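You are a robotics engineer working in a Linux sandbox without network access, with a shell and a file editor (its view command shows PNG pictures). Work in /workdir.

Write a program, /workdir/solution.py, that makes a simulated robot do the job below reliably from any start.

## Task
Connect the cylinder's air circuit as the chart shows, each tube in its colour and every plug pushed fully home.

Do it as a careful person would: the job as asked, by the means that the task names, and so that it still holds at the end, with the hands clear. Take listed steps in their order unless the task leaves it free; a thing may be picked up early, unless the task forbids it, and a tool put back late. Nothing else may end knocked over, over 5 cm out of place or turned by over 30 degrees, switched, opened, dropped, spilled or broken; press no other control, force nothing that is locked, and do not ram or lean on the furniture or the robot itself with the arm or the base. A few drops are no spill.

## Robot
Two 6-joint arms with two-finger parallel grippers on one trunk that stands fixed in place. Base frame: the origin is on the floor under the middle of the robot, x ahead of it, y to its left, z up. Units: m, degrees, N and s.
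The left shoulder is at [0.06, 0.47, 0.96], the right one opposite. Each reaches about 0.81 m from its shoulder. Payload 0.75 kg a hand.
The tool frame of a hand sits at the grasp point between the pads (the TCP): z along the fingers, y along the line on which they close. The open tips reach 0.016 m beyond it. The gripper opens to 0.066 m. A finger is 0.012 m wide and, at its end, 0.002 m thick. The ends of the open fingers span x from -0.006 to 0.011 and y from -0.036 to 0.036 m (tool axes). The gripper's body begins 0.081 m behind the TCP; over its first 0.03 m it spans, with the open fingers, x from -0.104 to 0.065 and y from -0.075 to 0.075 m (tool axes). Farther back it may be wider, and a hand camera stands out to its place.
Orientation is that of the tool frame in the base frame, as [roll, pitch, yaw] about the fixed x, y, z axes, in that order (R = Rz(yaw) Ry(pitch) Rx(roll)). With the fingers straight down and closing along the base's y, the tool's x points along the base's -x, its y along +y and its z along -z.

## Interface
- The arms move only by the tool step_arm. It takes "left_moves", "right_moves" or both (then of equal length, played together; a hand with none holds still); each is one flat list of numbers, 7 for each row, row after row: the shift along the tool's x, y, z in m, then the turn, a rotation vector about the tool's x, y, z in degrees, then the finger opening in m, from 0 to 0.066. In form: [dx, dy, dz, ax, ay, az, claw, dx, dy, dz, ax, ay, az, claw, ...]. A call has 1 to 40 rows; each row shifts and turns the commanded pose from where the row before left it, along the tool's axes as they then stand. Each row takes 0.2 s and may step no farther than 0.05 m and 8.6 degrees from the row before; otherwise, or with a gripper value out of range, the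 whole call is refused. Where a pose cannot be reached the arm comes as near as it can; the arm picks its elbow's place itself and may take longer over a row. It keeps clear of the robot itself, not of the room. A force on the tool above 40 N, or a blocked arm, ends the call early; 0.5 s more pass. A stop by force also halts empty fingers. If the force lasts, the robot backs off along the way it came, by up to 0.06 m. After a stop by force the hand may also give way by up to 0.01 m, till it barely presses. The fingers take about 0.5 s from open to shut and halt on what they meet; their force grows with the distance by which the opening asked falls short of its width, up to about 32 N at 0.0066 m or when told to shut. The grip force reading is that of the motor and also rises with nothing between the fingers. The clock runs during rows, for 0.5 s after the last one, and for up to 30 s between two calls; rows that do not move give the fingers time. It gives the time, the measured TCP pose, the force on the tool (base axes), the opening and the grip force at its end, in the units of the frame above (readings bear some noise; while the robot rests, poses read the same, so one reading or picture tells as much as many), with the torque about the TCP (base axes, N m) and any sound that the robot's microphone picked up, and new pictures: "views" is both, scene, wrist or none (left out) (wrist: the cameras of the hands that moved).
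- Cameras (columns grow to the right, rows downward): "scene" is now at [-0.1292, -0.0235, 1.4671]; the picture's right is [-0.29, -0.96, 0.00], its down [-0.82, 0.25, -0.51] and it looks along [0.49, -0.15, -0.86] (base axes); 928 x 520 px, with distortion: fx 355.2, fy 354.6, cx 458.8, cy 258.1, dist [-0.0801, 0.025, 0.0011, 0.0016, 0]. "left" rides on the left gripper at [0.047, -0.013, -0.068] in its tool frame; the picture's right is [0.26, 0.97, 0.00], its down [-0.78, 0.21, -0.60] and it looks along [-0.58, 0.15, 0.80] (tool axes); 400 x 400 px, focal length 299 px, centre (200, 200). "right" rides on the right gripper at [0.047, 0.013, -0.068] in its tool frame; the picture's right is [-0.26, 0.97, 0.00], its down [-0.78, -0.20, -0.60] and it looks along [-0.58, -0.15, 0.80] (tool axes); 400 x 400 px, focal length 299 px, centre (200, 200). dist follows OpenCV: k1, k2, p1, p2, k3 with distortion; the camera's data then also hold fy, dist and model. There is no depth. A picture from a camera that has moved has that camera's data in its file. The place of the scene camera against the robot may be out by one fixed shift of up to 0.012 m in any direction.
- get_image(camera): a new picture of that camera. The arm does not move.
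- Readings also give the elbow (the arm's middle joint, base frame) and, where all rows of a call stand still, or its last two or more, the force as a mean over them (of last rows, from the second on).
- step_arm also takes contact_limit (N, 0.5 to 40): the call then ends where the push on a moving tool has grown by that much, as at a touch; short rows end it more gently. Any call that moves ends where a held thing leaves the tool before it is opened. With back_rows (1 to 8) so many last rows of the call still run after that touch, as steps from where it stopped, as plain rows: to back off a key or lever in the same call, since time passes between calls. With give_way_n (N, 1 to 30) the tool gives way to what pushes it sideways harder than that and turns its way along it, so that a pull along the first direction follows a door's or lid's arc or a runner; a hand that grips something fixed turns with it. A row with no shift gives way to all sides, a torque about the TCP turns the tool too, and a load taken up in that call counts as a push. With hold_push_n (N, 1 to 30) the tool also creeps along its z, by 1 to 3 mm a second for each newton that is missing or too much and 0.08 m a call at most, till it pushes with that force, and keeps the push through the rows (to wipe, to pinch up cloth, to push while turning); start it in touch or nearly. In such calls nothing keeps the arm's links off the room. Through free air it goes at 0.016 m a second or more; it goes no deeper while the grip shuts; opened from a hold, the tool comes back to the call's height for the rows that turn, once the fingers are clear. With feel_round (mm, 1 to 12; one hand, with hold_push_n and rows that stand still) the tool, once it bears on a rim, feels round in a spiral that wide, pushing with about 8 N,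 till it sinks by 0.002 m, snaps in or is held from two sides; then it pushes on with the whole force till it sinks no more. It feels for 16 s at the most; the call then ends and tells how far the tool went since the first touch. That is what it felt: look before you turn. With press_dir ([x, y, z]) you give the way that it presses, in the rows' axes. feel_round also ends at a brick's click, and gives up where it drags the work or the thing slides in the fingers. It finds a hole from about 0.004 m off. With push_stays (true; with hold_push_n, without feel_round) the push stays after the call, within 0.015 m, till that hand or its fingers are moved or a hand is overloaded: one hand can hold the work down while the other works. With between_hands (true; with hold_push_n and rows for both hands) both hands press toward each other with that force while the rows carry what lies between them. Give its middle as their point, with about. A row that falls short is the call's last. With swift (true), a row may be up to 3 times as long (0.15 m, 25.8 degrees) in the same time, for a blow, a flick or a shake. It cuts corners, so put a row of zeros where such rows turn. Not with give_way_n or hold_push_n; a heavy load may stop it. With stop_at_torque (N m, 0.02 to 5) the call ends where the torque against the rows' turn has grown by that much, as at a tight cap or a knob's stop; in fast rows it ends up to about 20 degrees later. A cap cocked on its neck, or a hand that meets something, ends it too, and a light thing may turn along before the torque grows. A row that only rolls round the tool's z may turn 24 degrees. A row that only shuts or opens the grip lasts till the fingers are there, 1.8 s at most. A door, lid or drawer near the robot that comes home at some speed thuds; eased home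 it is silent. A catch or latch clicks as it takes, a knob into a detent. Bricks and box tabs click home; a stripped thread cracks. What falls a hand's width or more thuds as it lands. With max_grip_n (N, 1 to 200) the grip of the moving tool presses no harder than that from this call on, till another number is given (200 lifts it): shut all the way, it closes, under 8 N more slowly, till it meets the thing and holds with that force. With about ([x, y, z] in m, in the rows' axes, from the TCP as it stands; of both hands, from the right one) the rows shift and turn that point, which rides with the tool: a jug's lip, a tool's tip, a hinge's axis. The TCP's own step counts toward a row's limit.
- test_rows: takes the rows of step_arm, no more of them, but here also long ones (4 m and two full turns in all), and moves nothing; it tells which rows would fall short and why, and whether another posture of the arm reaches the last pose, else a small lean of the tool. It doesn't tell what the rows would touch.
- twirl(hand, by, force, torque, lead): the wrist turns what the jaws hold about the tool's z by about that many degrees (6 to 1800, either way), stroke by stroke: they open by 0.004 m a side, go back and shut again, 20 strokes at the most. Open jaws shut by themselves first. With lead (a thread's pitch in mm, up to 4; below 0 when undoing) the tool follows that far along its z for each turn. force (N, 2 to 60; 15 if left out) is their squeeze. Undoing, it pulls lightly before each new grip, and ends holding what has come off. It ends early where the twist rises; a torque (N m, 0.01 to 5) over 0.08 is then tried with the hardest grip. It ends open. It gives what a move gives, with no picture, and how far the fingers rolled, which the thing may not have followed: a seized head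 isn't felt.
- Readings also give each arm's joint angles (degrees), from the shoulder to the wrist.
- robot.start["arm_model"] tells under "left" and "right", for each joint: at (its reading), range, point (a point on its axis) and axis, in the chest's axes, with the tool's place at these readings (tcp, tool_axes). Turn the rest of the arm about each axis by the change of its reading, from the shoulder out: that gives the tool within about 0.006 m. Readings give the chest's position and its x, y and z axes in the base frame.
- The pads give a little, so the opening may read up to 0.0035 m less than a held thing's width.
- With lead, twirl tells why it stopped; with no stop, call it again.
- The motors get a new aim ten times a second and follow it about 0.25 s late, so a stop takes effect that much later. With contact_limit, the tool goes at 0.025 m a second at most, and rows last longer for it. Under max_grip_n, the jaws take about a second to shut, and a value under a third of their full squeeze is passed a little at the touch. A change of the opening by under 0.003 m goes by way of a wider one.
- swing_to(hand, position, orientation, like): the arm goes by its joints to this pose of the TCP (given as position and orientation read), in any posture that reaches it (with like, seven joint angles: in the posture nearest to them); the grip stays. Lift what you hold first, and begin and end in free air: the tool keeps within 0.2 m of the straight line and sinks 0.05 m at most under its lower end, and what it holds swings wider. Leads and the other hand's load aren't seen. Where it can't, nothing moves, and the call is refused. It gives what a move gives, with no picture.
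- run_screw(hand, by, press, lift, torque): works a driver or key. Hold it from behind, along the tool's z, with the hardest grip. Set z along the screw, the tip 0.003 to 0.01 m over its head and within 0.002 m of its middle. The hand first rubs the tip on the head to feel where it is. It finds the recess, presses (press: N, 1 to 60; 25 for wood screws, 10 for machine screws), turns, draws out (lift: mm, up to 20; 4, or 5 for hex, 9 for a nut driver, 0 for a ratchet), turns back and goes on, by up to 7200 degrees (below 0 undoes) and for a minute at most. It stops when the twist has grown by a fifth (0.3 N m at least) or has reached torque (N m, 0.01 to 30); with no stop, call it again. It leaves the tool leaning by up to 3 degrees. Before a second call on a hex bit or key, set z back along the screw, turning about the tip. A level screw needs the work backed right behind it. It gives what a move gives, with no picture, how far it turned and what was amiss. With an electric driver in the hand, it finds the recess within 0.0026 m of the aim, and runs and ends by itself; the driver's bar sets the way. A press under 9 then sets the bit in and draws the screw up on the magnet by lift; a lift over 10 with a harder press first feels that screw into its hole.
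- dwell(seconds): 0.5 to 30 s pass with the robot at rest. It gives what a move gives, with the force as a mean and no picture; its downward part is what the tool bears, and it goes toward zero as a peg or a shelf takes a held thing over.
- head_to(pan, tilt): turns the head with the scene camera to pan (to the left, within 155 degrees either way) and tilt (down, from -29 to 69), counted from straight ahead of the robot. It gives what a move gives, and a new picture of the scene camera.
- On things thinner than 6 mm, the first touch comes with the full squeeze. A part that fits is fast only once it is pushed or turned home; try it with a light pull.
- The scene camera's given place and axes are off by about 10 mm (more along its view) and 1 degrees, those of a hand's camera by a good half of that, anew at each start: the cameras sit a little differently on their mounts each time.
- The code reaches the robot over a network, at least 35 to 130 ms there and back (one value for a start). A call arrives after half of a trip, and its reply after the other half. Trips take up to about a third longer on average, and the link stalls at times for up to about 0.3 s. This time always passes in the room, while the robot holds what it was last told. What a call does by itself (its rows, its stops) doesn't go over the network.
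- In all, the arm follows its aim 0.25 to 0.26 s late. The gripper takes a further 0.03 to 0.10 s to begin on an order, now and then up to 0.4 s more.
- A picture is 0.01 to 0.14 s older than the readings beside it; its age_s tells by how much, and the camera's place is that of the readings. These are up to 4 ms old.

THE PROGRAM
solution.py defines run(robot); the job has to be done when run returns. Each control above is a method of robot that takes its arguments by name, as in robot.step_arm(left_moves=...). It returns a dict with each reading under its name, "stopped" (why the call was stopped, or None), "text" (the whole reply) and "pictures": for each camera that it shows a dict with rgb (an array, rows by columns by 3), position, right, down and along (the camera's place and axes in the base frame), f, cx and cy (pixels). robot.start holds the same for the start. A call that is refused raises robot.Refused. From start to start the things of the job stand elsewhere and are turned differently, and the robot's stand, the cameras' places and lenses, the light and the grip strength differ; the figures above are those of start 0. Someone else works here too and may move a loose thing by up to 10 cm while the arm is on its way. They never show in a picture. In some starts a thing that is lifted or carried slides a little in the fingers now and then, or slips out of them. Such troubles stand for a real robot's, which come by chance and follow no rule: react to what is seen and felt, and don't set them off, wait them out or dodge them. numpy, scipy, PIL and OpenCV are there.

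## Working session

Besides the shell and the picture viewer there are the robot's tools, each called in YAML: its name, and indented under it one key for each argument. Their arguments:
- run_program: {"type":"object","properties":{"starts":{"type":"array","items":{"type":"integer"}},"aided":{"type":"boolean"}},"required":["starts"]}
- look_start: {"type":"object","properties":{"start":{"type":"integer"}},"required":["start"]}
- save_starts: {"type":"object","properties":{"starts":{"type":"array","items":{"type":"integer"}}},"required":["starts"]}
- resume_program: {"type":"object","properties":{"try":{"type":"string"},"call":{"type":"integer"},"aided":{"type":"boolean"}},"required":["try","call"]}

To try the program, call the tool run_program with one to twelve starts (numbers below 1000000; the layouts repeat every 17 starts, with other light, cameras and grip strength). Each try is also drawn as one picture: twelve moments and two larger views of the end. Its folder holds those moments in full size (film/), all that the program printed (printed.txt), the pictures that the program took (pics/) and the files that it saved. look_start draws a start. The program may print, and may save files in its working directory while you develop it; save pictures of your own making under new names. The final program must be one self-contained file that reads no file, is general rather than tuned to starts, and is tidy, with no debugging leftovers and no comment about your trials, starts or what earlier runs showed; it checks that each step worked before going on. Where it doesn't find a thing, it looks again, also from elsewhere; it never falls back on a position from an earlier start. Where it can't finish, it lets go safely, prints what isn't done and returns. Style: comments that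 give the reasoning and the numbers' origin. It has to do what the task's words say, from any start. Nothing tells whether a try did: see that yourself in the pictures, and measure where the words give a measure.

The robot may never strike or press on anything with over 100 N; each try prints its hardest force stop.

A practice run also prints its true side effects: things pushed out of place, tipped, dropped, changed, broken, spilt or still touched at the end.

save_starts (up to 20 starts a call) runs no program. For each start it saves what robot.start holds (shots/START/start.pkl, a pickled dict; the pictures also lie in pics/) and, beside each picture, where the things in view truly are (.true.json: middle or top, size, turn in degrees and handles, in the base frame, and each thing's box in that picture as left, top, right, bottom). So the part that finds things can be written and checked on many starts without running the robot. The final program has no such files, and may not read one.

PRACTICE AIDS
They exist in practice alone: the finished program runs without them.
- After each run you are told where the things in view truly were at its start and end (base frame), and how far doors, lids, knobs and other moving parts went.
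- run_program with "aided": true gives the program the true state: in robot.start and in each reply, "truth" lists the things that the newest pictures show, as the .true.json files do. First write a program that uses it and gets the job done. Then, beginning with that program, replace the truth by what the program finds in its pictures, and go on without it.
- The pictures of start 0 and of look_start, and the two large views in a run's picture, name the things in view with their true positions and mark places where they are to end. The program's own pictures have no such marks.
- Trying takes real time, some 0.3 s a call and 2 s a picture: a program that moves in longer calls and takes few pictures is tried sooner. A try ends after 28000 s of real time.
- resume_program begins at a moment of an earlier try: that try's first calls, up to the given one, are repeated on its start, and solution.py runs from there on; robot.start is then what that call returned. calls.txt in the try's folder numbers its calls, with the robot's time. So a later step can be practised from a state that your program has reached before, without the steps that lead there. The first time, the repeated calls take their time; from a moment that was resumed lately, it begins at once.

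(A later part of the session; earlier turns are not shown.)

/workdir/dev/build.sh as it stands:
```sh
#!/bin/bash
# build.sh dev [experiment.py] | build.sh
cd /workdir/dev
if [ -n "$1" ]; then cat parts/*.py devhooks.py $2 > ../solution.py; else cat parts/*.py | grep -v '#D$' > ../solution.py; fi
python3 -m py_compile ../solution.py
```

View /tmp/m.png

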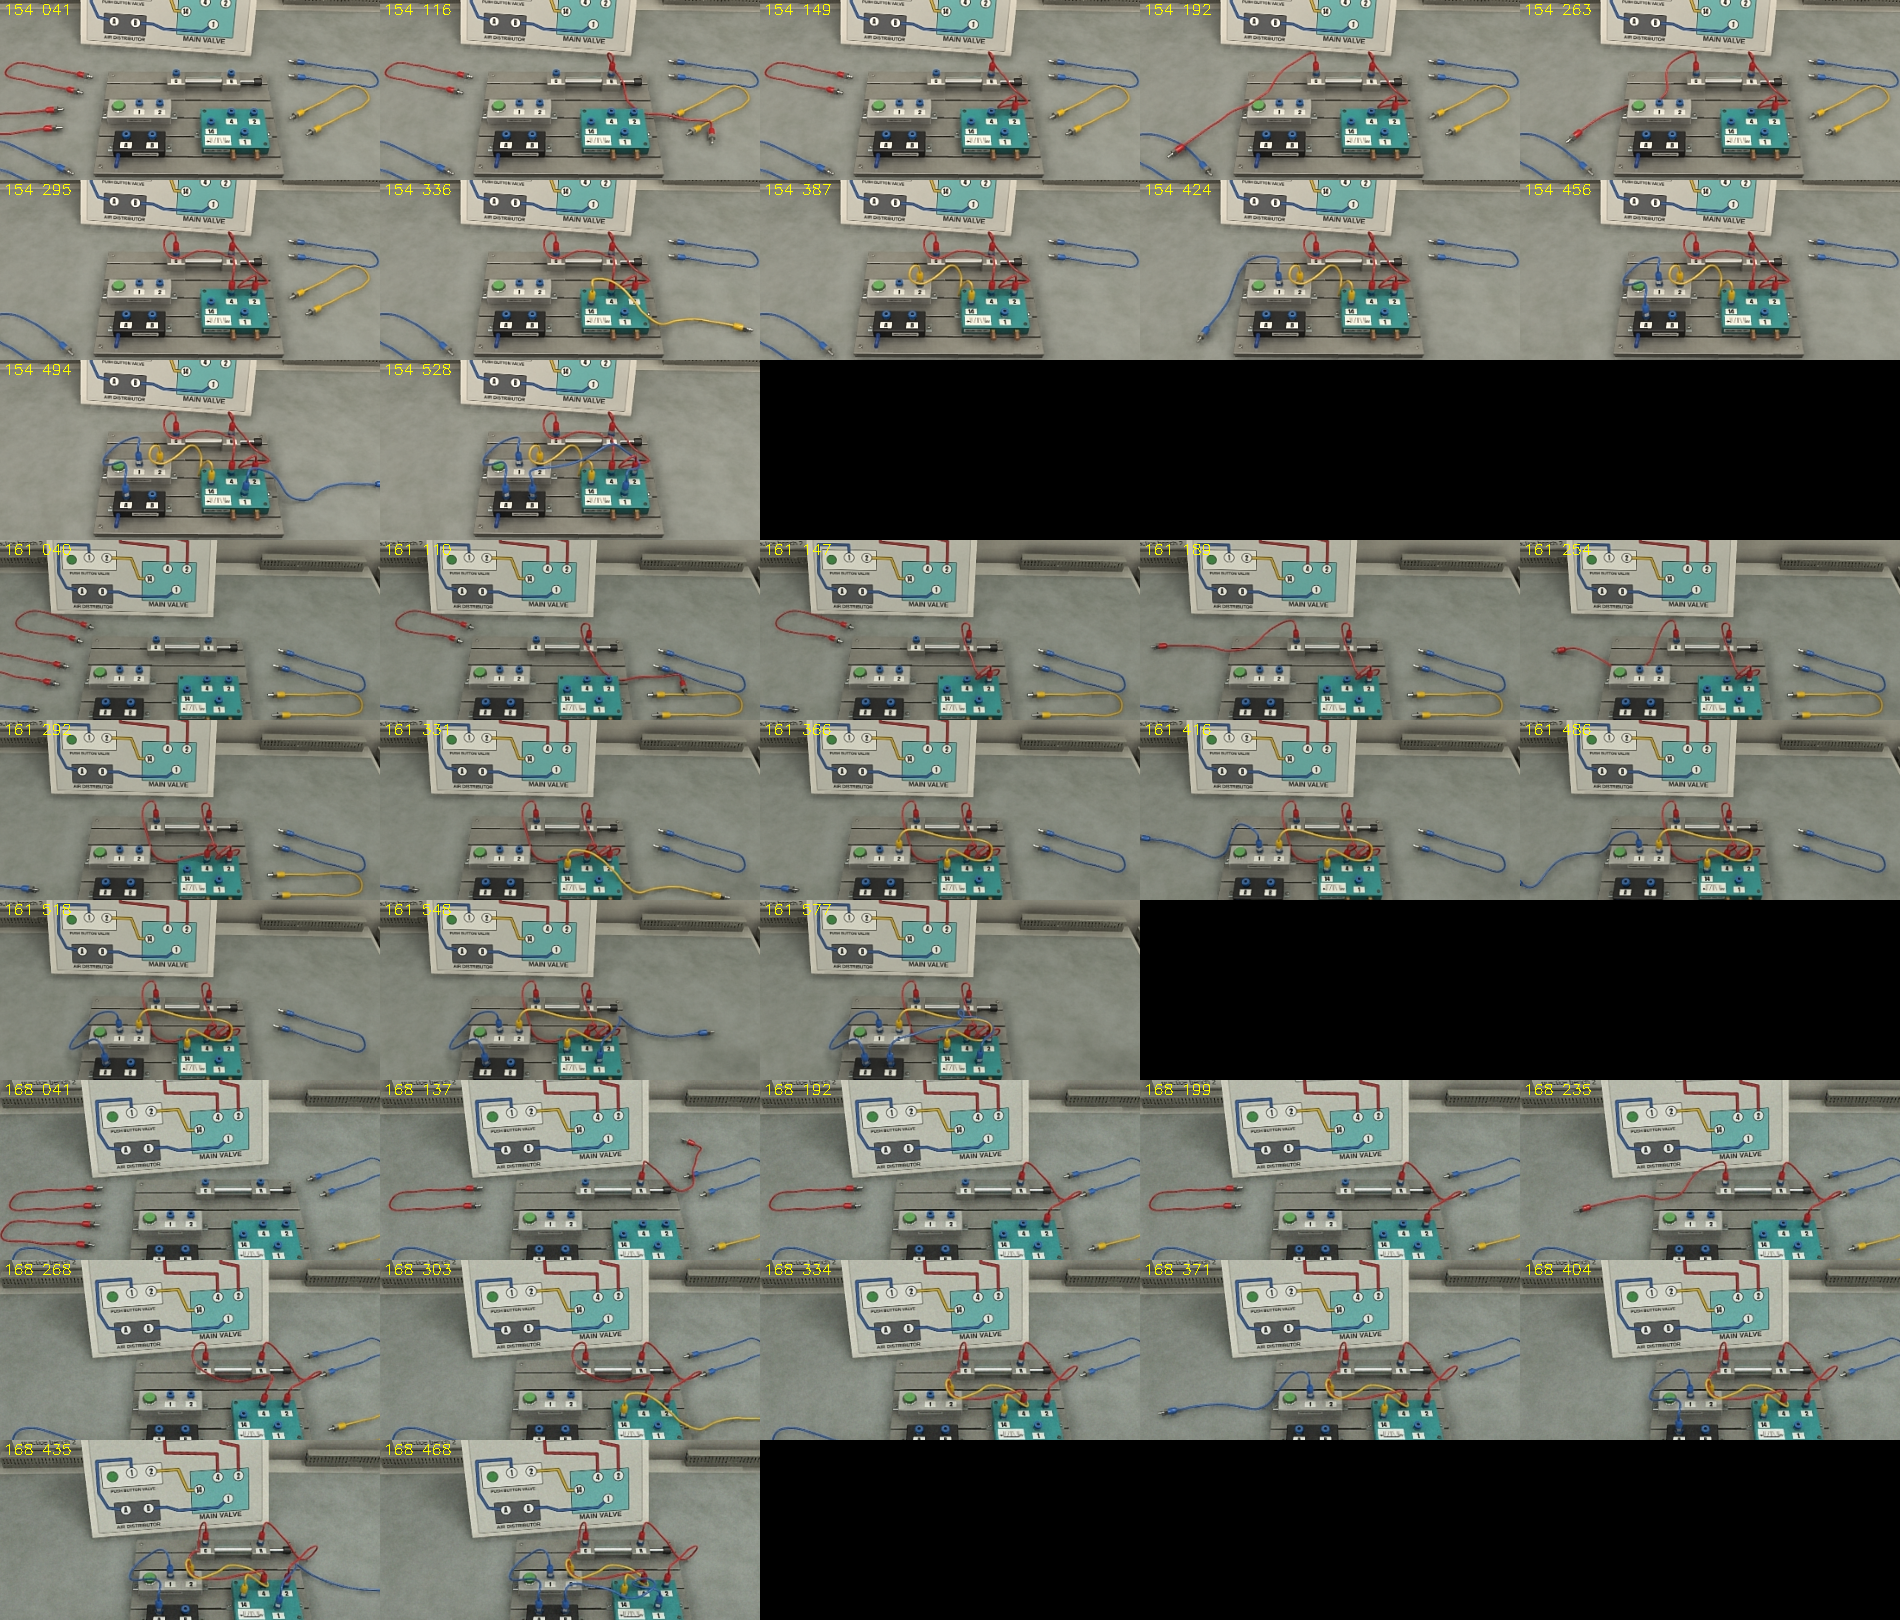

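View /tmp/m2.png

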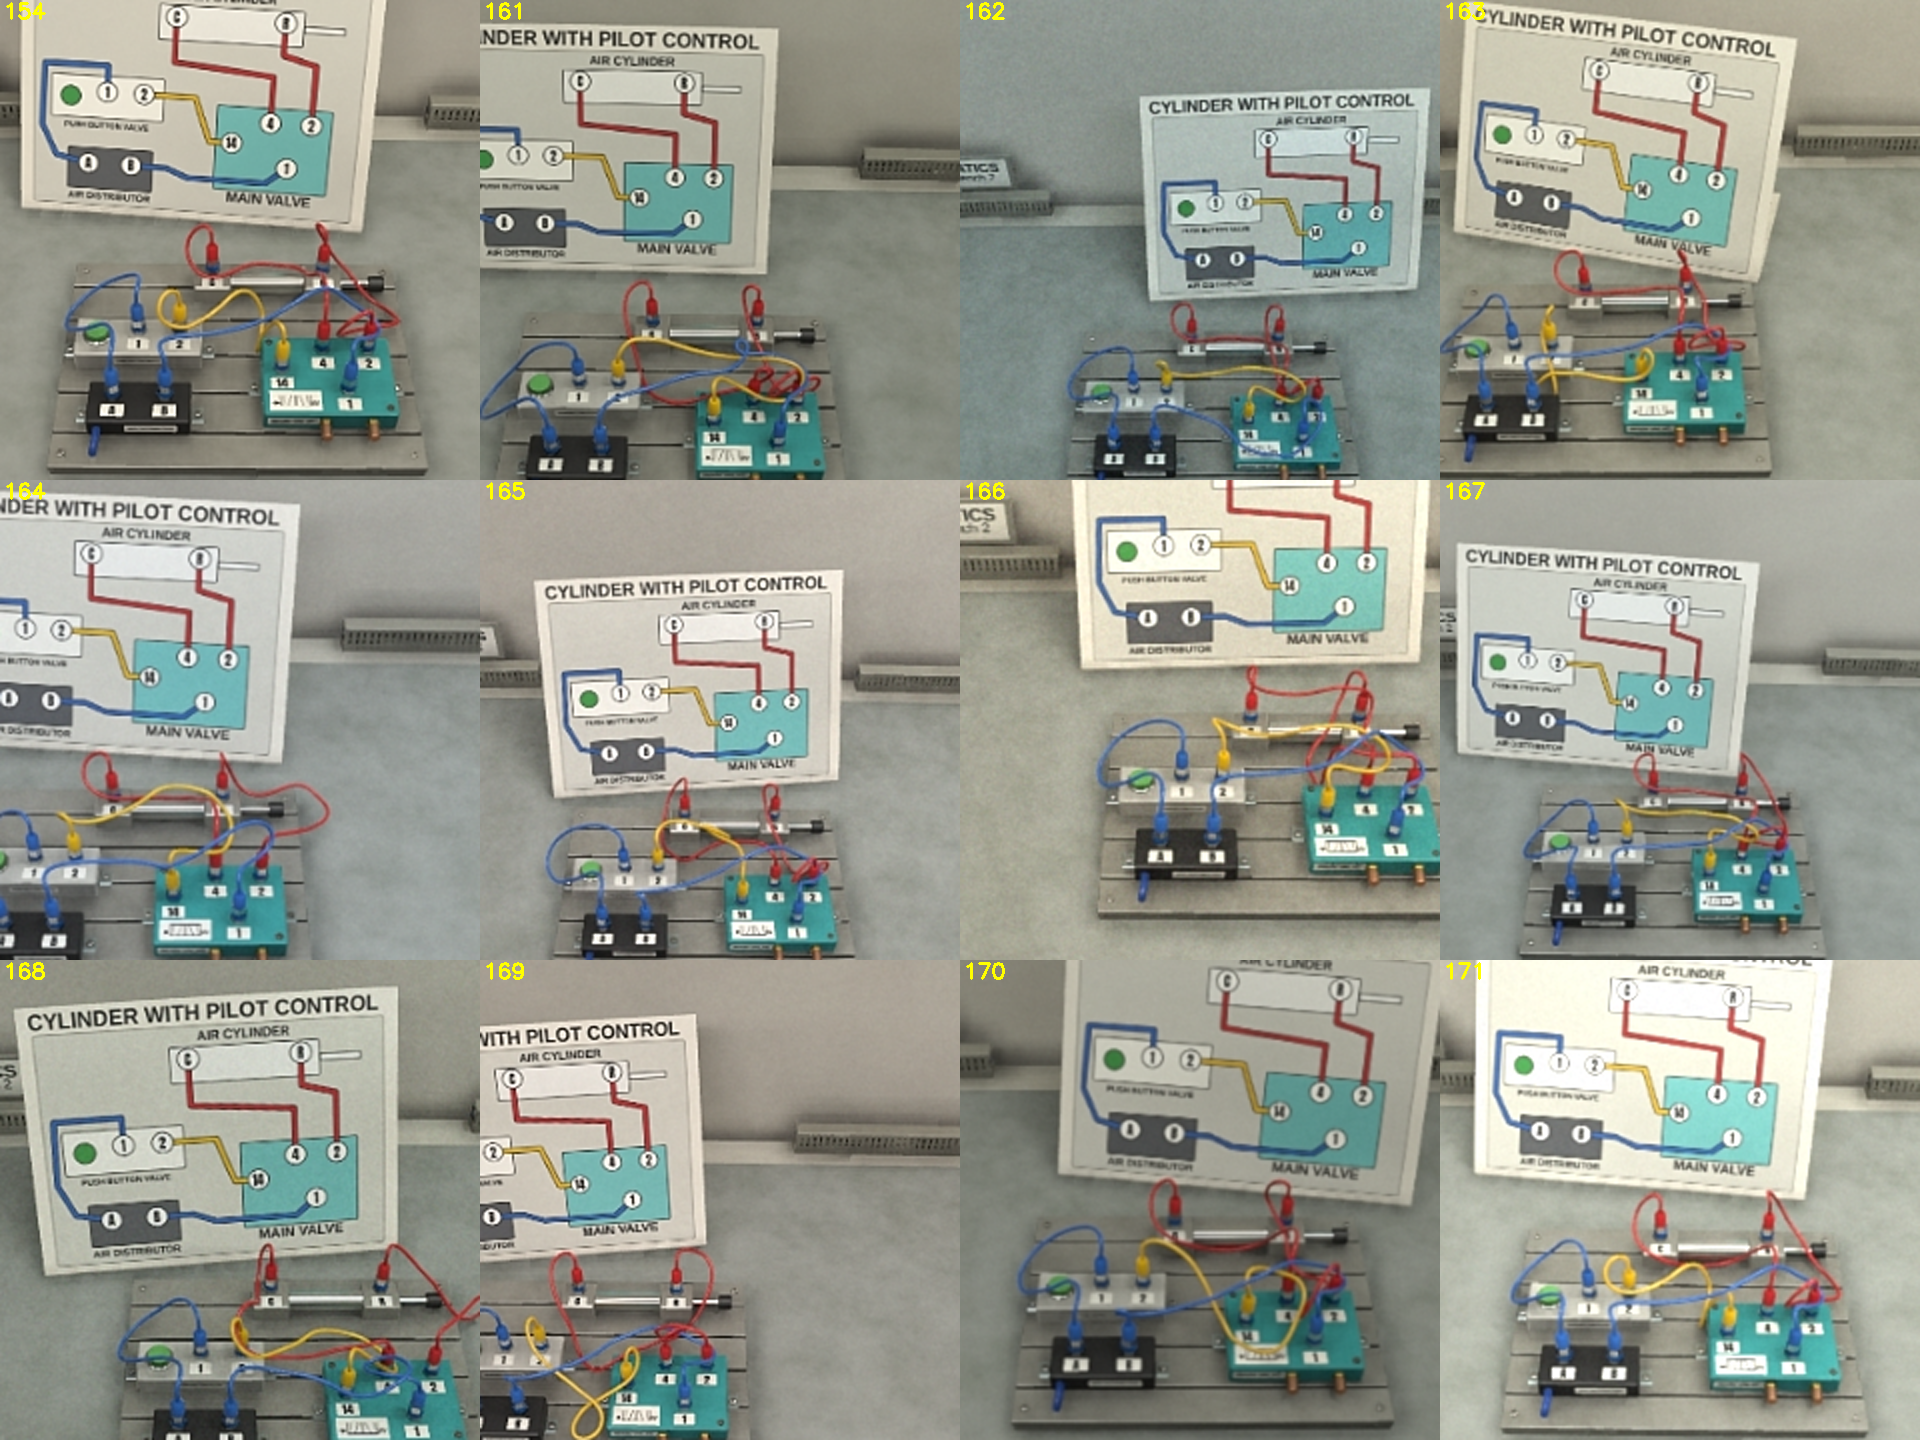

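```bash
cd /workdir/dev; ./build.sh dev && echo ok
```

```text
ok
```

run_program:
  starts: [172,173,191,175,176,177,189,190,208,192,193,194]

```text
start 172: the program ran to its end; ended at 813 s after 425 calls; force stops 0; side effects: none; picture: runs/046_start172/film.png
truly, at the start (base frame, m): blue air tube middle [0.313, 0.398, 0.743]; blue tube plug middle [0.313, 0.286, 0.746], turned 13.0 degrees; blue tube plug middle [0.364, 0.299, 0.746], turned 13.0 degrees; blue air tube middle [0.692, -0.287, 0.743]; blue tube plug middle [0.62, -0.2, 0.746], turned 26.0 degrees; blue tube plug middle [0.667, -0.178, 0.746], turned 26.0 degrees; yellow air tube middle [0.439, -0.347, 0.743]; yellow tube plug middle [0.455, -0.236, 0.746], turned -22.0 degrees; yellow tube plug middle [0.503, -0.256, 0.746], turned -22.0 degrees; red air tube middle [0.584, 0.408, 0.743]; red tube plug middle [0.557, 0.299, 0.746], turned -1.0 degrees; red tube plug middle [0.609, 0.298, 0.746], turned -1.0 degrees; red air tube middle [0.496, 0.363, 0.743]; red tube plug middle [0.459, 0.258, 0.746], turned -6.0 degrees; red tube plug middle [0.511, 0.252, 0.746], turned -6.0 degrees; circuit chart middle [0.768, 0.081, 0.873], turned -96.0 degrees
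truly, at the end (base frame, m): blue air tube middle [0.471, 0.172, 0.799]; blue tube plug middle [0.481, 0.12, 0.799], turned 146.0 degrees; blue tube plug middle [0.396, 0.14, 0.799], turned -73.0 degrees; blue air tube middle [0.436, -0.027, 0.83]; blue tube plug middle [0.405, -0.088, 0.799], turned 64.0 degrees; blue tube plug middle [0.396, 0.09, 0.799], turned 31.0 degrees; yellow air tube middle [0.426, 0.007, 0.81]; yellow tube plug middle [0.431, -0.024, 0.799], turned 78.0 degrees; yellow tube plug middle [0.481, 0.078, 0.8], turned 73.0 degrees; red air tube middle [0.533, 0.005, 0.808]; red tube plug middle [0.571, 0.045, 0.799], turned 145.0 degrees; red tube plug middle [0.457, -0.066, 0.8], turned 162.0 degrees; red air tube middle [0.506, -0.098, 0.796]; red tube plug middle [0.457, -0.112, 0.799], turned -64.0 degrees; red tube plug middle [0.571, -0.075, 0.799], turned 64.0 degrees

start 173: the program ran to its end; ended at 1070 s after 540 calls; force stops 0; side effects: none; picture: runs/046_start173/film.png
truly, at the start (base frame, m): blue air tube middle [0.389, 0.521, 0.744]; blue tube plug middle [0.353, 0.415, 0.746], turned -5.0 degrees; blue tube plug middle [0.405, 0.41, 0.746], turned -5.0 degrees; blue air tube middle [0.609, -0.223, 0.743]; blue tube plug middle [0.548, -0.128, 0.746], turned 20.0 degrees; blue tube plug middle [0.597, -0.111, 0.746], turned 20.0 degrees; yellow air tube middle [0.438, -0.229, 0.743]; yellow tube plug middle [0.362, -0.147, 0.746], turned 29.0 degrees; yellow tube plug middle [0.407, -0.121, 0.746], turned 29.0 degrees; red air tube middle [0.601, 0.501, 0.743]; red tube plug middle [0.551, 0.4, 0.746], turned -13.0 degrees; red tube plug middle [0.602, 0.388, 0.746], turned -13.0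 degrees; red air tube middle [0.406, 0.452, 0.743]; red tube plug middle [0.373, 0.344, 0.746], turned -4.0 degrees; red tube plug middle [0.425, 0.341, 0.746], turned -4.0 degrees; circuit chart middle [0.758, 0.162, 0.873], turned -85.0 degrees
truly, at the end (base frame, m): blue air tube middle [0.472, 0.277, 0.806]; blue tube plug middle [0.481, 0.22, 0.799], turned 168.0 degrees; blue tube plug middle [0.396, 0.24, 0.8], turned -79.0 degrees; blue air tube middle [0.437, 0.075, 0.833]; blue tube plug middle [0.405, 0.012, 0.799], turned 72.0 degrees; blue tube plug middle [0.396, 0.19, 0.799], turned 47.0 degrees; yellow air tube middle [0.472, 0.141, 0.806]; yellow tube plug middle [0.431, 0.076, 0.799], turned -67.0 degrees; yellow tube plug middle [0.481, 0.178, 0.799], turned -169.0 degrees; red air tube middle [0.533, 0.102, 0.81]; red tube plug middle [0.571, 0.145, 0.799], turned 169.0 degrees; red tube plug middle [0.457, 0.034, 0.799], turned 157.0 degrees; red air tube middle [0.531, -0.014, 0.801]; red tube plug middle [0.571, 0.025, 0.799], turned 165.0 degrees; red tube plug middle [0.457, -0.012, 0.799], turned 35.0 degrees

start 191: the program ran to its end; ended at 757 s after 390 calls; force stops 0; side effects: none; picture: runs/046_start191/film.png
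truly, at the start (base frame, m): blue air tube middle [0.35, 0.413, 0.743]; blue tube plug middle [0.284, 0.323, 0.746], turned -23.0 degrees; blue tube plug middle [0.332, 0.303, 0.746], turned -23.0 degrees; blue air tube middle [0.639, -0.286, 0.743]; blue tube plug middle [0.614, -0.177, 0.746], turned -1.0 degrees; blue tube plug middle [0.666, -0.178, 0.746], turned -1.0 degrees; yellow air tube middle [0.49, -0.309, 0.743]; yellow tube plug middle [0.431, -0.214, 0.746], turned 18.0 degrees; yellow tube plug middle [0.48, -0.197, 0.746], turned 18.0 degrees; red air tube middle [0.547, 0.444, 0.743]; red tube plug middle [0.537, 0.332, 0.746], turned 8.0 degrees; red tube plug middle [0.588, 0.339, 0.746], turned 8.0 degrees; red air tube middle [0.469, 0.426, 0.743]; red tube plug middle [0.429, 0.321, 0.746], turned -8.0 degrees; red tube plug middle [0.481, 0.314, 0.746], turned -8.0 degrees
truly, at the end (base frame, m): blue air tube middle [0.474, 0.216, 0.799]; blue tube plug middle [0.481, 0.17, 0.799], turned 162.0 degrees; blue tube plug middle [0.396, 0.19, 0.799], turned -128.0 degrees; blue air tube middle [0.433, 0.025, 0.827]; blue tube plug middle [0.405, -0.038, 0.799], turned 89.0 degrees; blue tube plug middle [0.396, 0.14, 0.799], turned 28.0 degrees; yellow air tube middle [0.427, 0.059, 0.809]; yellow tube plug middle [0.431, 0.026, 0.799], turned 83.0 degrees; yellow tube plug middle [0.481, 0.128, 0.799], turned 23.0 degrees; red air tube middle [0.531, 0.054, 0.809]; red tube plug middle [0.571, 0.095, 0.8], turned 179.0 degrees; red tube plug middle [0.457, -0.016, 0.799], turned 175.0 degrees; red air tube middle [0.507, -0.063, 0.796]; red tube plug middle [0.457, -0.062, 0.799], turned -59.0 degrees; red tube plug middle [0.571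, -0.025, 0.799], turned 34.0 degrees

start 175: the program ran to its end; ended at 916 s after 472 calls; force stops 0; side effects: none; picture: runs/046_start175/film.png
truly, at the start (base frame, m): blue air tube middle [0.325, 0.364, 0.743]; blue tube plug middle [0.291, 0.257, 0.746], turned -4.0 degrees; blue tube plug middle [0.343, 0.254, 0.746], turned -4.0 degrees; blue air tube middle [0.504, -0.334, 0.743]; blue tube plug middle [0.504, -0.222, 0.746], turned -13.0 degrees; blue tube plug middle [0.554, -0.234, 0.746], turned -13.0 degrees; yellow air tube middle [0.337, -0.356, 0.743]; yellow tube plug middle [0.35, -0.245, 0.746], turned -20.0 degrees; yellow tube plug middle [0.398, -0.263, 0.746], turned -20.0 degrees; red air tube middle [0.615, 0.349, 0.743]; red tube plug middle [0.568, 0.247, 0.746], turned -11.0 degrees; red tube plug middle [0.619, 0.237, 0.746], turned -11.0 degrees; red air tube middle [0.425, 0.384, 0.743]; red tube plug middle [0.417, 0.272, 0.746], turned 10.0 degrees; red tube plug middle [0.469, 0.28, 0.746], turned 10.0 degrees
truly, at the end (base frame, m): blue air tube middle [0.413, 0.166, 0.798]; blue tube plug middle [0.431, 0.12, 0.799], turned 160.0 degrees; blue tube plug middle [0.346, 0.14, 0.8], turned -142.0 degrees; blue air tube middle [0.37, -0.014, 0.821]; blue tube plug middle [0.355, -0.088, 0.799], turned 96.0 degrees; blue tube plug middle [0.346, 0.09, 0.799], turned 82.0 degrees; yellow air tube middle [0.409, 0.01, 0.816]; yellow tube plug middle [0.381, -0.024, 0.799], turned 82.0 degrees; yellow tube plug middle [0.431, 0.078, 0.799], turned 23.0 degrees; red air tube middle [0.442, 0.002, 0.802]; red tube plug middle [0.521, 0.045, 0.799], turned 164.0 degrees; red tube plug middle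 [0.406, -0.066, 0.799], turned 132.0 degrees; red air tube middle [0.45, -0.086, 0.798]; red tube plug middle [0.407, -0.112, 0.799], turned -88.0 degrees; red tube plug middle [0.521, -0.075, 0.799], turned 79.0 degrees

start 176: the program ran to its end; ended at 964 s after 469 calls; force stops 0; side effects: none; picture: runs/046_start176/film.png
truly, at the start (base frame, m): blue air tube middle [0.346, 0.346, 0.744]; blue tube plug middle [0.295, 0.247, 0.746], turned -15.0 degrees; blue tube plug middle [0.346, 0.233, 0.747], turned -11.0 degrees; blue air tube middle [0.53, -0.425, 0.743]; blue tube plug middle [0.488, -0.321, 0.746], turned 8.0 degrees; blue tube plug middle [0.54, -0.313, 0.746], turned 8.0 degrees; yellow air tube middle [0.39, -0.395, 0.743]; yellow tube plug middle [0.387, -0.283, 0.746], turned -12.0 degrees; yellow tube plug middle [0.438, -0.294, 0.746], turned -12.0 degrees; red air tube middle [0.481, 0.316, 0.743]; red tube plug middle [0.526, 0.213, 0.746], turned 36.0 degrees; red tube plug middle [0.567, 0.244, 0.746], turned 36.0 degrees; red air tube middle [0.387, 0.314, 0.744]; red tube plug middle [0.427, 0.206, 0.746], turned 29.0 degrees; red tube plug middle [0.466, 0.238, 0.746], turned 30.0 degrees; circuit chart middle [0.734, -0.16, 0.873], turned -88.0 degrees
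truly, at the end (base frame, m): blue air tube middle [0.427, 0.109, 0.799]; blue tube plug middle [0.431, 0.07, 0.799], turned 159.0 degrees; blue tube plug middle [0.346, 0.09, 0.799], turned -35.0 degrees; blue air tube middle [0.383, -0.085, 0.829]; blue tube plug middle [0.355, -0.138, 0.799], turned 107.0 degrees; blue tube plug middle [0.346, 0.039, 0.799], turned -34.0 degrees; yellow air tube middle [0.402, -0.058, 0.816]; yellow tube plug middle [0.381, -0.074, 0.799], turned 40.0 degrees; yellow tube plug middle [0.431, 0.028, 0.799], turned 30.0 degrees; red air tube middle [0.478, -0.068, 0.801]; red tube plug middle [0.521, -0.005, 0.799], turned 145.0 degrees; red tube plug middle [0.407, -0.116, 0.799], turned 118.0 degrees; red air tube middle [0.45, -0.139, 0.8]; red tube plug middle [0.407, -0.162, 0.799], turned -67.0 degrees; red tube plug middle [0.521, -0.125, 0.799], turned 75.0 degrees

start 177: the program ran to its end; ended at 768 s after 422 calls; force stops 0; side effects: none; picture: runs/046_start177/film.png
truly, at the start (base frame, m): blue air tube middle [0.328, 0.333, 0.744]; blue tube plug middle [0.272, 0.235, 0.746], turned -13.0 degrees; blue tube plug middle [0.322, 0.222, 0.746], turned -18.0 degrees; blue air tube middle [0.464, -0.399, 0.743]; blue tube plug middle [0.494, -0.291, 0.746], turned -29.0 degrees; blue tube plug middle [0.539, -0.316, 0.746], turned -29.0 degrees; yellow air tube middle [0.352, -0.393, 0.743]; yellow tube plug middle [0.339, -0.282, 0.746], turned -7.0 degrees; yellow tube plug middle [0.391, -0.288, 0.746], turned -7.0 degrees; red air tube middle [0.57, 0.32, 0.743]; red tube plug middle [0.502, 0.23, 0.746], turned -24.0 degrees; red tube plug middle [0.55, 0.209, 0.746], turned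 -24.0 degrees; red air tube middle [0.341, 0.345, 0.745]; red tube plug middle [0.369, 0.236, 0.747], turned 21.0 degrees; red tube plug middle [0.415, 0.261, 0.746], turned 28.0 degrees; circuit chart middle [0.727, 0.046, 0.873], turned -87.0 degrees
truly, at the end (base frame, m): blue air tube middle [0.434, 0.107, 0.803]; blue tube plug middle [0.346, 0.09, 0.799], turned 97.0 degrees; blue tube plug middle [0.431, 0.07, 0.799], turned 175.0 degrees; blue air tube middle [0.357, -0.075, 0.81]; blue tube plug middle [0.346, 0.04, 0.799], turned 162.0 degrees; blue tube plug middle [0.355, -0.138, 0.8], turned 92.0 degrees; yellow air tube middle [0.441, -0.016, 0.801]; yellow tube plug middle [0.381, -0.074, 0.799], turned 86.0 degrees; yellow tube plug middle [0.431, 0.028, 0.799], turned 28.0 degrees; red air tube middle [0.494, -0.059, 0.813]; red tube plug middle [0.521, -0.005, 0.799], turned 167.0 degrees; red tube plug middle [0.407, -0.116, 0.799], turned 142.0 degrees; red air tube middle [0.459, -0.13, 0.798]; red tube plug middle [0.407, -0.162, 0.8], turned -102.0 degrees; red tube plug middle [0.521, -0.125, 0.799], turned 85.0 degrees

start 189: the program ran to its end; ended at 860 s after 463 calls; force stops 0; side effects: none; picture: runs/046_start189/film.png
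truly, at the start (base frame, m): blue air tube middle [0.313, 0.398, 0.743]; blue tube plug middle [0.313, 0.286, 0.746], turned 13.0 degrees; blue tube plug middle [0.364, 0.299, 0.746], turned 13.0 degrees; blue air tube middle [0.692, -0.287, 0.743]; blue tube plug middle [0.62, -0.2, 0.746], turned 26.0 degrees; blue tube plug middle [0.667, -0.178, 0.746], turned 26.0 degrees; yellow air tube middle [0.439, -0.347, 0.743]; yellow tube plug middle [0.455, -0.236, 0.746], turned -22.0 degrees; yellow tube plug middle [0.503, -0.256, 0.746], turned -22.0 degrees; red air tube middle [0.584, 0.408, 0.743]; red tube plug middle [0.557, 0.299, 0.746], turned -1.0 degrees; red tube plug middle [0.609, 0.298, 0.746], turned -1.0 degrees; red air tube middle [0.496, 0.363, 0.743]; red tube plug middle [0.459, 0.258, 0.746], turned -6.0 degrees; red tube plug middle [0.511, 0.252, 0.746], turned -6.0 degrees
truly, at the end (base frame, m): blue air tube middle [0.472, 0.174, 0.803]; blue tube plug middle [0.481, 0.12, 0.799], turned 153.0 degrees; blue tube plug middle [0.396, 0.14, 0.799], turned -79.0 degrees; blue air tube middle [0.383, -0.005, 0.793]; blue tube plug middle [0.405, -0.088, 0.799], turned 118.0 degrees; blue tube plug middle [0.396, 0.09, 0.799], turned -122.0 degrees; yellow air tube middle [0.428, 0.008, 0.809]; yellow tube plug middle [0.431, -0.024, 0.799], turned 72.0 degrees; yellow tube plug middle [0.481, 0.078, 0.799], turned 19.0 degrees; red air tube middle [0.531, -0.013, 0.803]; red tube plug middle [0.571, 0.045, 0.799], turned 157.0 degrees; red tube plug middle [0.457, -0.066, 0.799], turned 143.0 degrees; red air tube middle [0.503, -0.106, 0.798]; red tube plug middle [0.457, -0.112, 0.799], turned -59.0 degrees; red tube plug middle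 [0.571, -0.075, 0.799], turned 58.0 degrees

start 190: the program ran to its end; ended at 965 s after 496 calls; force stops 0; side effects: none; picture: runs/046_start190/film.png
truly, at the start (base frame, m): blue air tube middle [0.389, 0.521, 0.744]; blue tube plug middle [0.353, 0.415, 0.746], turned -5.0 degrees; blue tube plug middle [0.405, 0.41, 0.746], turned -5.0 degrees; blue air tube middle [0.609, -0.223, 0.743]; blue tube plug middle [0.548, -0.128, 0.746], turned 20.0 degrees; blue tube plug middle [0.597, -0.111, 0.746], turned 20.0 degrees; yellow air tube middle [0.438, -0.229, 0.743]; yellow tube plug middle [0.362, -0.147, 0.746], turned 29.0 degrees; yellow tube plug middle [0.407, -0.121, 0.746], turned 29.0 degrees; red air tube middle [0.601, 0.501, 0.743]; red tube plug middle [0.551, 0.4, 0.746], turned -13.0 degrees; red tube plug middle [0.602, 0.388, 0.746], turned -13.0 degrees; red air tube middle [0.406, 0.452, 0.743]; red tube plug middle [0.373, 0.344, 0.746], turned -4.0 degrees; red tube plug middle [0.425, 0.341, 0.746], turned -4.0 degrees
truly, at the end (base frame, m): blue air tube middle [0.487, 0.257, 0.805]; blue tube plug middle [0.396, 0.24, 0.799], turned 112.0 degrees; blue tube plug middle [0.481, 0.22, 0.799], turned 163.0 degrees; blue air tube middle [0.438, 0.073, 0.833]; blue tube plug middle [0.405, 0.012, 0.799], turned 78.0 degrees; blue tube plug middle [0.396, 0.19, 0.799], turned 39.0 degrees; yellow air tube middle [0.441, 0.129, 0.8]; yellow tube plug middle [0.431, 0.076, 0.799], turned -62.0 degrees; yellow tube plug middle [0.481, 0.178, 0.799], turned 155.0 degrees; red air tube middle [0.545, 0.102, 0.818]; red tube plug middle [0.571, 0.145, 0.799], turned 164.0 degrees; red tube plug middle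 [0.457, 0.034, 0.799], turned 173.0 degrees; red air tube middle [0.518, 0.007, 0.806]; red tube plug middle [0.571, 0.025, 0.799], turned 171.0 degrees; red tube plug middle [0.457, -0.012, 0.799], turned 77.0 degrees

start 208: the program ran to its end; ended at 941 s after 469 calls; force stops 0; side effects: none; picture: runs/046_start208/film.png
truly, at the start (base frame, m): blue air tube middle [0.35, 0.413, 0.743]; blue tube plug middle [0.284, 0.323, 0.746], turned -23.0 degrees; blue tube plug middle [0.332, 0.303, 0.746], turned -23.0 degrees; blue air tube middle [0.639, -0.286, 0.743]; blue tube plug middle [0.614, -0.177, 0.746], turned -1.0 degrees; blue tube plug middle [0.666, -0.177, 0.746], turned -1.0 degrees; yellow air tube middle [0.49, -0.309, 0.743]; yellow tube plug middle [0.431, -0.214, 0.746], turned 18.0 degrees; yellow tube plug middle [0.48, -0.197, 0.746], turned 18.0 degrees; red air tube middle [0.547, 0.444, 0.743]; red tube plug middle [0.536, 0.332, 0.746], turned 8.0 degrees; red tube plug middle [0.588, 0.34, 0.746], turned 8.0 degrees; red air tube middle [0.469, 0.426, 0.743]; red tube plug middle [0.429, 0.321, 0.746], turned -7.0 degrees; red tube plug middle [0.481, 0.314, 0.746], turned -7.0 degrees
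truly, at the end (base frame, m): blue air tube middle [0.472, 0.217, 0.798]; blue tube plug middle [0.481, 0.17, 0.799], turned 171.0 degrees; blue tube plug middle [0.396, 0.19, 0.799], turned -131.0 degrees; blue air tube middle [0.429, 0.03, 0.828]; blue tube plug middle [0.405, -0.038, 0.799], turned 94.0 degrees; blue tube plug middle [0.396, 0.14, 0.799], turned 87.0 degrees; yellow air tube middle [0.429, 0.063, 0.809]; yellow tube plug middle [0.431, 0.026, 0.799], turned 69.0 degrees; yellow tube plug middle [0.481, 0.128, 0.799], turned 3.0 degrees; red air tube middle [0.532, 0.035, 0.804]; red tube plug middle [0.571, 0.095, 0.799], turned -179.0 degrees; red tube plug middle [0.457, -0.016, 0.799], turned 174.0 degrees; red air tube middle [0.502, -0.04, 0.801]; red tube plug middle [0.457, -0.062, 0.799], turned -58.0 degrees; red tube plug middle [0.571, -0.025, 0.799], turned 71.0 degrees

start 192: the program ran to its end; ended at 987 s after 500 calls; force stops 0; side effects: none; picture: runs/046_start192/film.png
truly, at the start (base frame, m): blue air tube middle [0.325, 0.364, 0.743]; blue tube plug middle [0.291, 0.258, 0.746], turned -4.0 degrees; blue tube plug middle [0.343, 0.254, 0.746], turned -4.0 degrees; blue air tube middle [0.504, -0.334, 0.743]; blue tube plug middle [0.504, -0.222, 0.746], turned -13.0 degrees; blue tube plug middle [0.554, -0.234, 0.746], turned -13.0 degrees; yellow air tube middle [0.337, -0.356, 0.743]; yellow tube plug middle [0.35, -0.245, 0.746], turned -20.0 degrees; yellow tube plug middle [0.399, -0.262, 0.746], turned -20.0 degrees; red air tube middle [0.614, 0.35, 0.743]; red tube plug middle [0.568, 0.248, 0.746], turned -11.0 degrees; red tube plug middle [0.619, 0.238, 0.746], turned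 -11.0 degrees; red air tube middle [0.425, 0.384, 0.743]; red tube plug middle [0.417, 0.272, 0.746], turned 10.0 degrees; red tube plug middle [0.469, 0.281, 0.746], turned 10.0 degrees
truly, at the end (base frame, m): blue air tube middle [0.422, 0.166, 0.8]; blue tube plug middle [0.431, 0.12, 0.799], turned 143.0 degrees; blue tube plug middle [0.346, 0.141, 0.799], turned -136.0 degrees; blue air tube middle [0.354, -0.024, 0.807]; blue tube plug middle [0.346, 0.09, 0.799], turned 163.0 degrees; blue tube plug middle [0.355, -0.088, 0.799], turned 99.0 degrees; yellow air tube middle [0.42, 0.002, 0.819]; yellow tube plug middle [0.381, -0.024, 0.799], turned 86.0 degrees; yellow tube plug middle [0.431, 0.078, 0.799], turned 44.0 degrees; red air tube middle [0.448, 0.018, 0.808]; red tube plug middle [0.521, 0.045, 0.799], turned 159.0 degrees; red tube plug middle [0.407, -0.065, 0.799], turned 104.0 degrees; red air tube middle [0.443, -0.052, 0.805]; red tube plug middle [0.407, -0.112, 0.799], turned -88.0 degrees; red tube plug middle [0.521, -0.075, 0.8], turned 110.0 degrees

start 193: the program ran to its end; ended at 790 s after 396 calls; force stops 0; side effects: none; picture: runs/046_start193/film.png
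truly, at the start (base frame, m): blue air tube middle [0.346, 0.346, 0.744]; blue tube plug middle [0.295, 0.247, 0.746], turned -15.0 degrees; blue tube plug middle [0.346, 0.233, 0.747], turned -11.0 degrees; blue air tube middle [0.53, -0.425, 0.743]; blue tube plug middle [0.488, -0.321, 0.746], turned 8.0 degrees; blue tube plug middle [0.54, -0.313, 0.746], turned 8.0 degrees; yellow air tube middle [0.39, -0.395, 0.743]; yellow tube plug middle [0.387, -0.283, 0.746], turned -12.0 degrees; yellow tube plug middle [0.438, -0.294, 0.746], turned -12.0 degrees; red air tube middle [0.481, 0.316, 0.743]; red tube plug middle [0.526, 0.213, 0.746], turned 36.0 degrees; red tube plug middle [0.567, 0.244, 0.746], turned 36.0 degrees; red air tube middle [0.387, 0.314, 0.744]; red tube plug middle [0.427, 0.206, 0.746], turned 29.0 degrees; red tube plug middle [0.466, 0.238, 0.746], turned 30.0 degrees
truly, at the end (base frame, m): blue air tube middle [0.433, 0.109, 0.802]; blue tube plug middle [0.346, 0.09, 0.799], turned 103.0 degrees; blue tube plug middle [0.431, 0.07, 0.799], turned 173.0 degrees; blue air tube middle [0.358, -0.079, 0.811]; blue tube plug middle [0.346, 0.04, 0.799], turned 140.0 degrees; blue tube plug middle [0.355, -0.137, 0.799], turned 75.0 degrees; yellow air tube middle [0.446, -0.013, 0.806]; yellow tube plug middle [0.381, -0.074, 0.799], turned 98.0 degrees; yellow tube plug middle [0.431, 0.028, 0.799], turned 34.0 degrees; red air tube middle [0.473, -0.038, 0.803]; red tube plug middle [0.521, -0.005, 0.799], turned 138.0 degrees; red tube plug middle [0.407, -0.116, 0.799], turned -152.0 degrees; red air tube middle [0.456, -0.136, 0.797]; red tube plug middle [0.407, -0.162, 0.799], turned -94.0 degrees; red tube plug middle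 [0.521, -0.125, 0.799], turned 77.0 degrees

start 194: the program ran to its end; ended at 853 s after 425 calls; force stops 0; side effects: none; picture: runs/046_start194/film.png
truly, at the start (base frame, m): blue air tube middle [0.328, 0.333, 0.744]; blue tube plug middle [0.272, 0.235, 0.746], turned -13.0 degrees; blue tube plug middle [0.322, 0.222, 0.746], turned -18.0 degrees; blue air tube middle [0.464, -0.399, 0.743]; blue tube plug middle [0.494, -0.291, 0.746], turned -29.0 degrees; blue tube plug middle [0.539, -0.316, 0.746], turned -29.0 degrees; yellow air tube middle [0.352, -0.393, 0.743]; yellow tube plug middle [0.339, -0.282, 0.746], turned -7.0 degrees; yellow tube plug middle [0.391, -0.288, 0.746], turned -7.0 degrees; red air tube middle [0.57, 0.32, 0.743]; red tube plug middle [0.502, 0.23, 0.746], turned -24.0 degrees; red tube plug middle [0.55, 0.209, 0.746], turned -24.0 degrees; red air tube middle [0.341, 0.345, 0.745]; red tube plug middle [0.369, 0.236, 0.747], turned 21.0 degrees; red tube plug middle [0.415, 0.261, 0.746], turned 28.0 degrees
truly, at the end (base frame, m): blue air tube middle [0.429, 0.064, 0.807]; blue tube plug middle [0.431, 0.07, 0.8], turned 88.0 degrees; blue tube plug middle [0.346, 0.09, 0.8], turned 163.0 degrees; blue air tube middle [0.395, -0.044, 0.827]; blue tube plug middle [0.346, 0.04, 0.799], turned 158.0 degrees; blue tube plug middle [0.355, -0.138, 0.799], turned 84.0 degrees; yellow air tube middle [0.445, -0.017, 0.807]; yellow tube plug middle [0.381, -0.074, 0.799], turned 96.0 degrees; yellow tube plug middle [0.431, 0.028, 0.799], turned 27.0 degrees; red air tube middle [0.491, -0.065, 0.813]; red tube plug middle [0.521, -0.005, 0.799], turned -177.0 degrees; red tube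 plug middle [0.407, -0.116, 0.799], turned 149.0 degrees; red air tube middle [0.459, -0.143, 0.796]; red tube plug middle [0.407, -0.161, 0.799], turned -104.0 degrees; red tube plug middle [0.521, -0.125, 0.799], turned 81.0 degrees
```

```bash
cd /workdir; cp dev/final_045.py solution.py; python3 dev/seq.py 046; grep -c "NEIGHBOUR" runs/046_*/dbg.txt | grep -v ":0"; grep -c EXACT runs/046_*/dbg.txt | grep -v ":0"; grep -h '!!' runs/046_*/dbg.txt | cut -c1-200
```

```text
172 hSR pSM2 pSC pSM4 pSM14 pSP2 pSP1 p+ pSA pSM1 pSB
173 pSR pSM2 pSC pSM4 hSP2 l+ pn l+ pSM14 pSP1 p+ pSA pSM1 pSB
175 hSR pSM2 pSC pSM4 pSM14 pSP2 pSP1 pSA pSM1 pSB
176 hSR p+ pSM2 pSC pSM4 pSM14 pSP2 pSP1 pSA pSM1 p+*2 pSB
177 hSR pSM2 pSC pSM4 pSM14 pSP2 pSP1 pSA pSM1 pSB
189 hSR pSM2 pSC pSM4 pSM14 pSP2 pSP1 pSA pSM1 p^*2 l+ pSB
190 pSR pSM2 pSC pSM4 hSP2 p+ pSM14 pSP1 pSA pSM1 pSB
191 hSR pSM2 pSC pSM4 pSM14 pSP2 pSP1 pSA pSM1 pSB
192 hSR pSM2 pSC p+ pSM4 pSM14 pSP2 pSP1 pSA pSM1 pSB
193 hSR pSM2 pSC pSM4 pSM14 pSP2 pSP1 pSA pSM1 pSB
194 hSR pSM2 pSC pSM4 pSM14 pSP2 p+ pSA pSP1 pSM1 pSB
208 hSR l+ p+ pSM2 pSC pSM4 pSM14 pSP2 pSP1 pSA pSM1 pSB
[('hS', 12), ('l+', 4), ('p+', 9), ('pS', 108), ('p^', 2), ('pn', 1)]
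329 !! step_arm t 645.8 stopped: stopped in row 8 (left hand): the held thing left the tool; the commanded pose is now the measured one [([0.3789, 0.3536, 0.863], [-2.7, 1.9, 0.7], [30.2, 12.2, 0.0, 1
```

```bash
cd /workdir && cmp solution.py dev/final_045.py && echo same && wc -l solution.py && grep -l '!!' runs/046_*/dbg.txt; ls runs | tail -30
```

```text
same
2084 solution.py
runs/046_start172/dbg.txt
044_start156
044_start157
044_start158
044_start159
044_start160
044_start174
045_start154
045_start161
045_start162
045_start163
045_start164
045_start165
045_start166
045_start167
045_start168
045_start169
045_start170
045_start171
046_start172
046_start173
046_start175
046_start176
046_start177
046_start189
046_start190
046_start191
046_start192
046_start193
046_start194
046_start208
```

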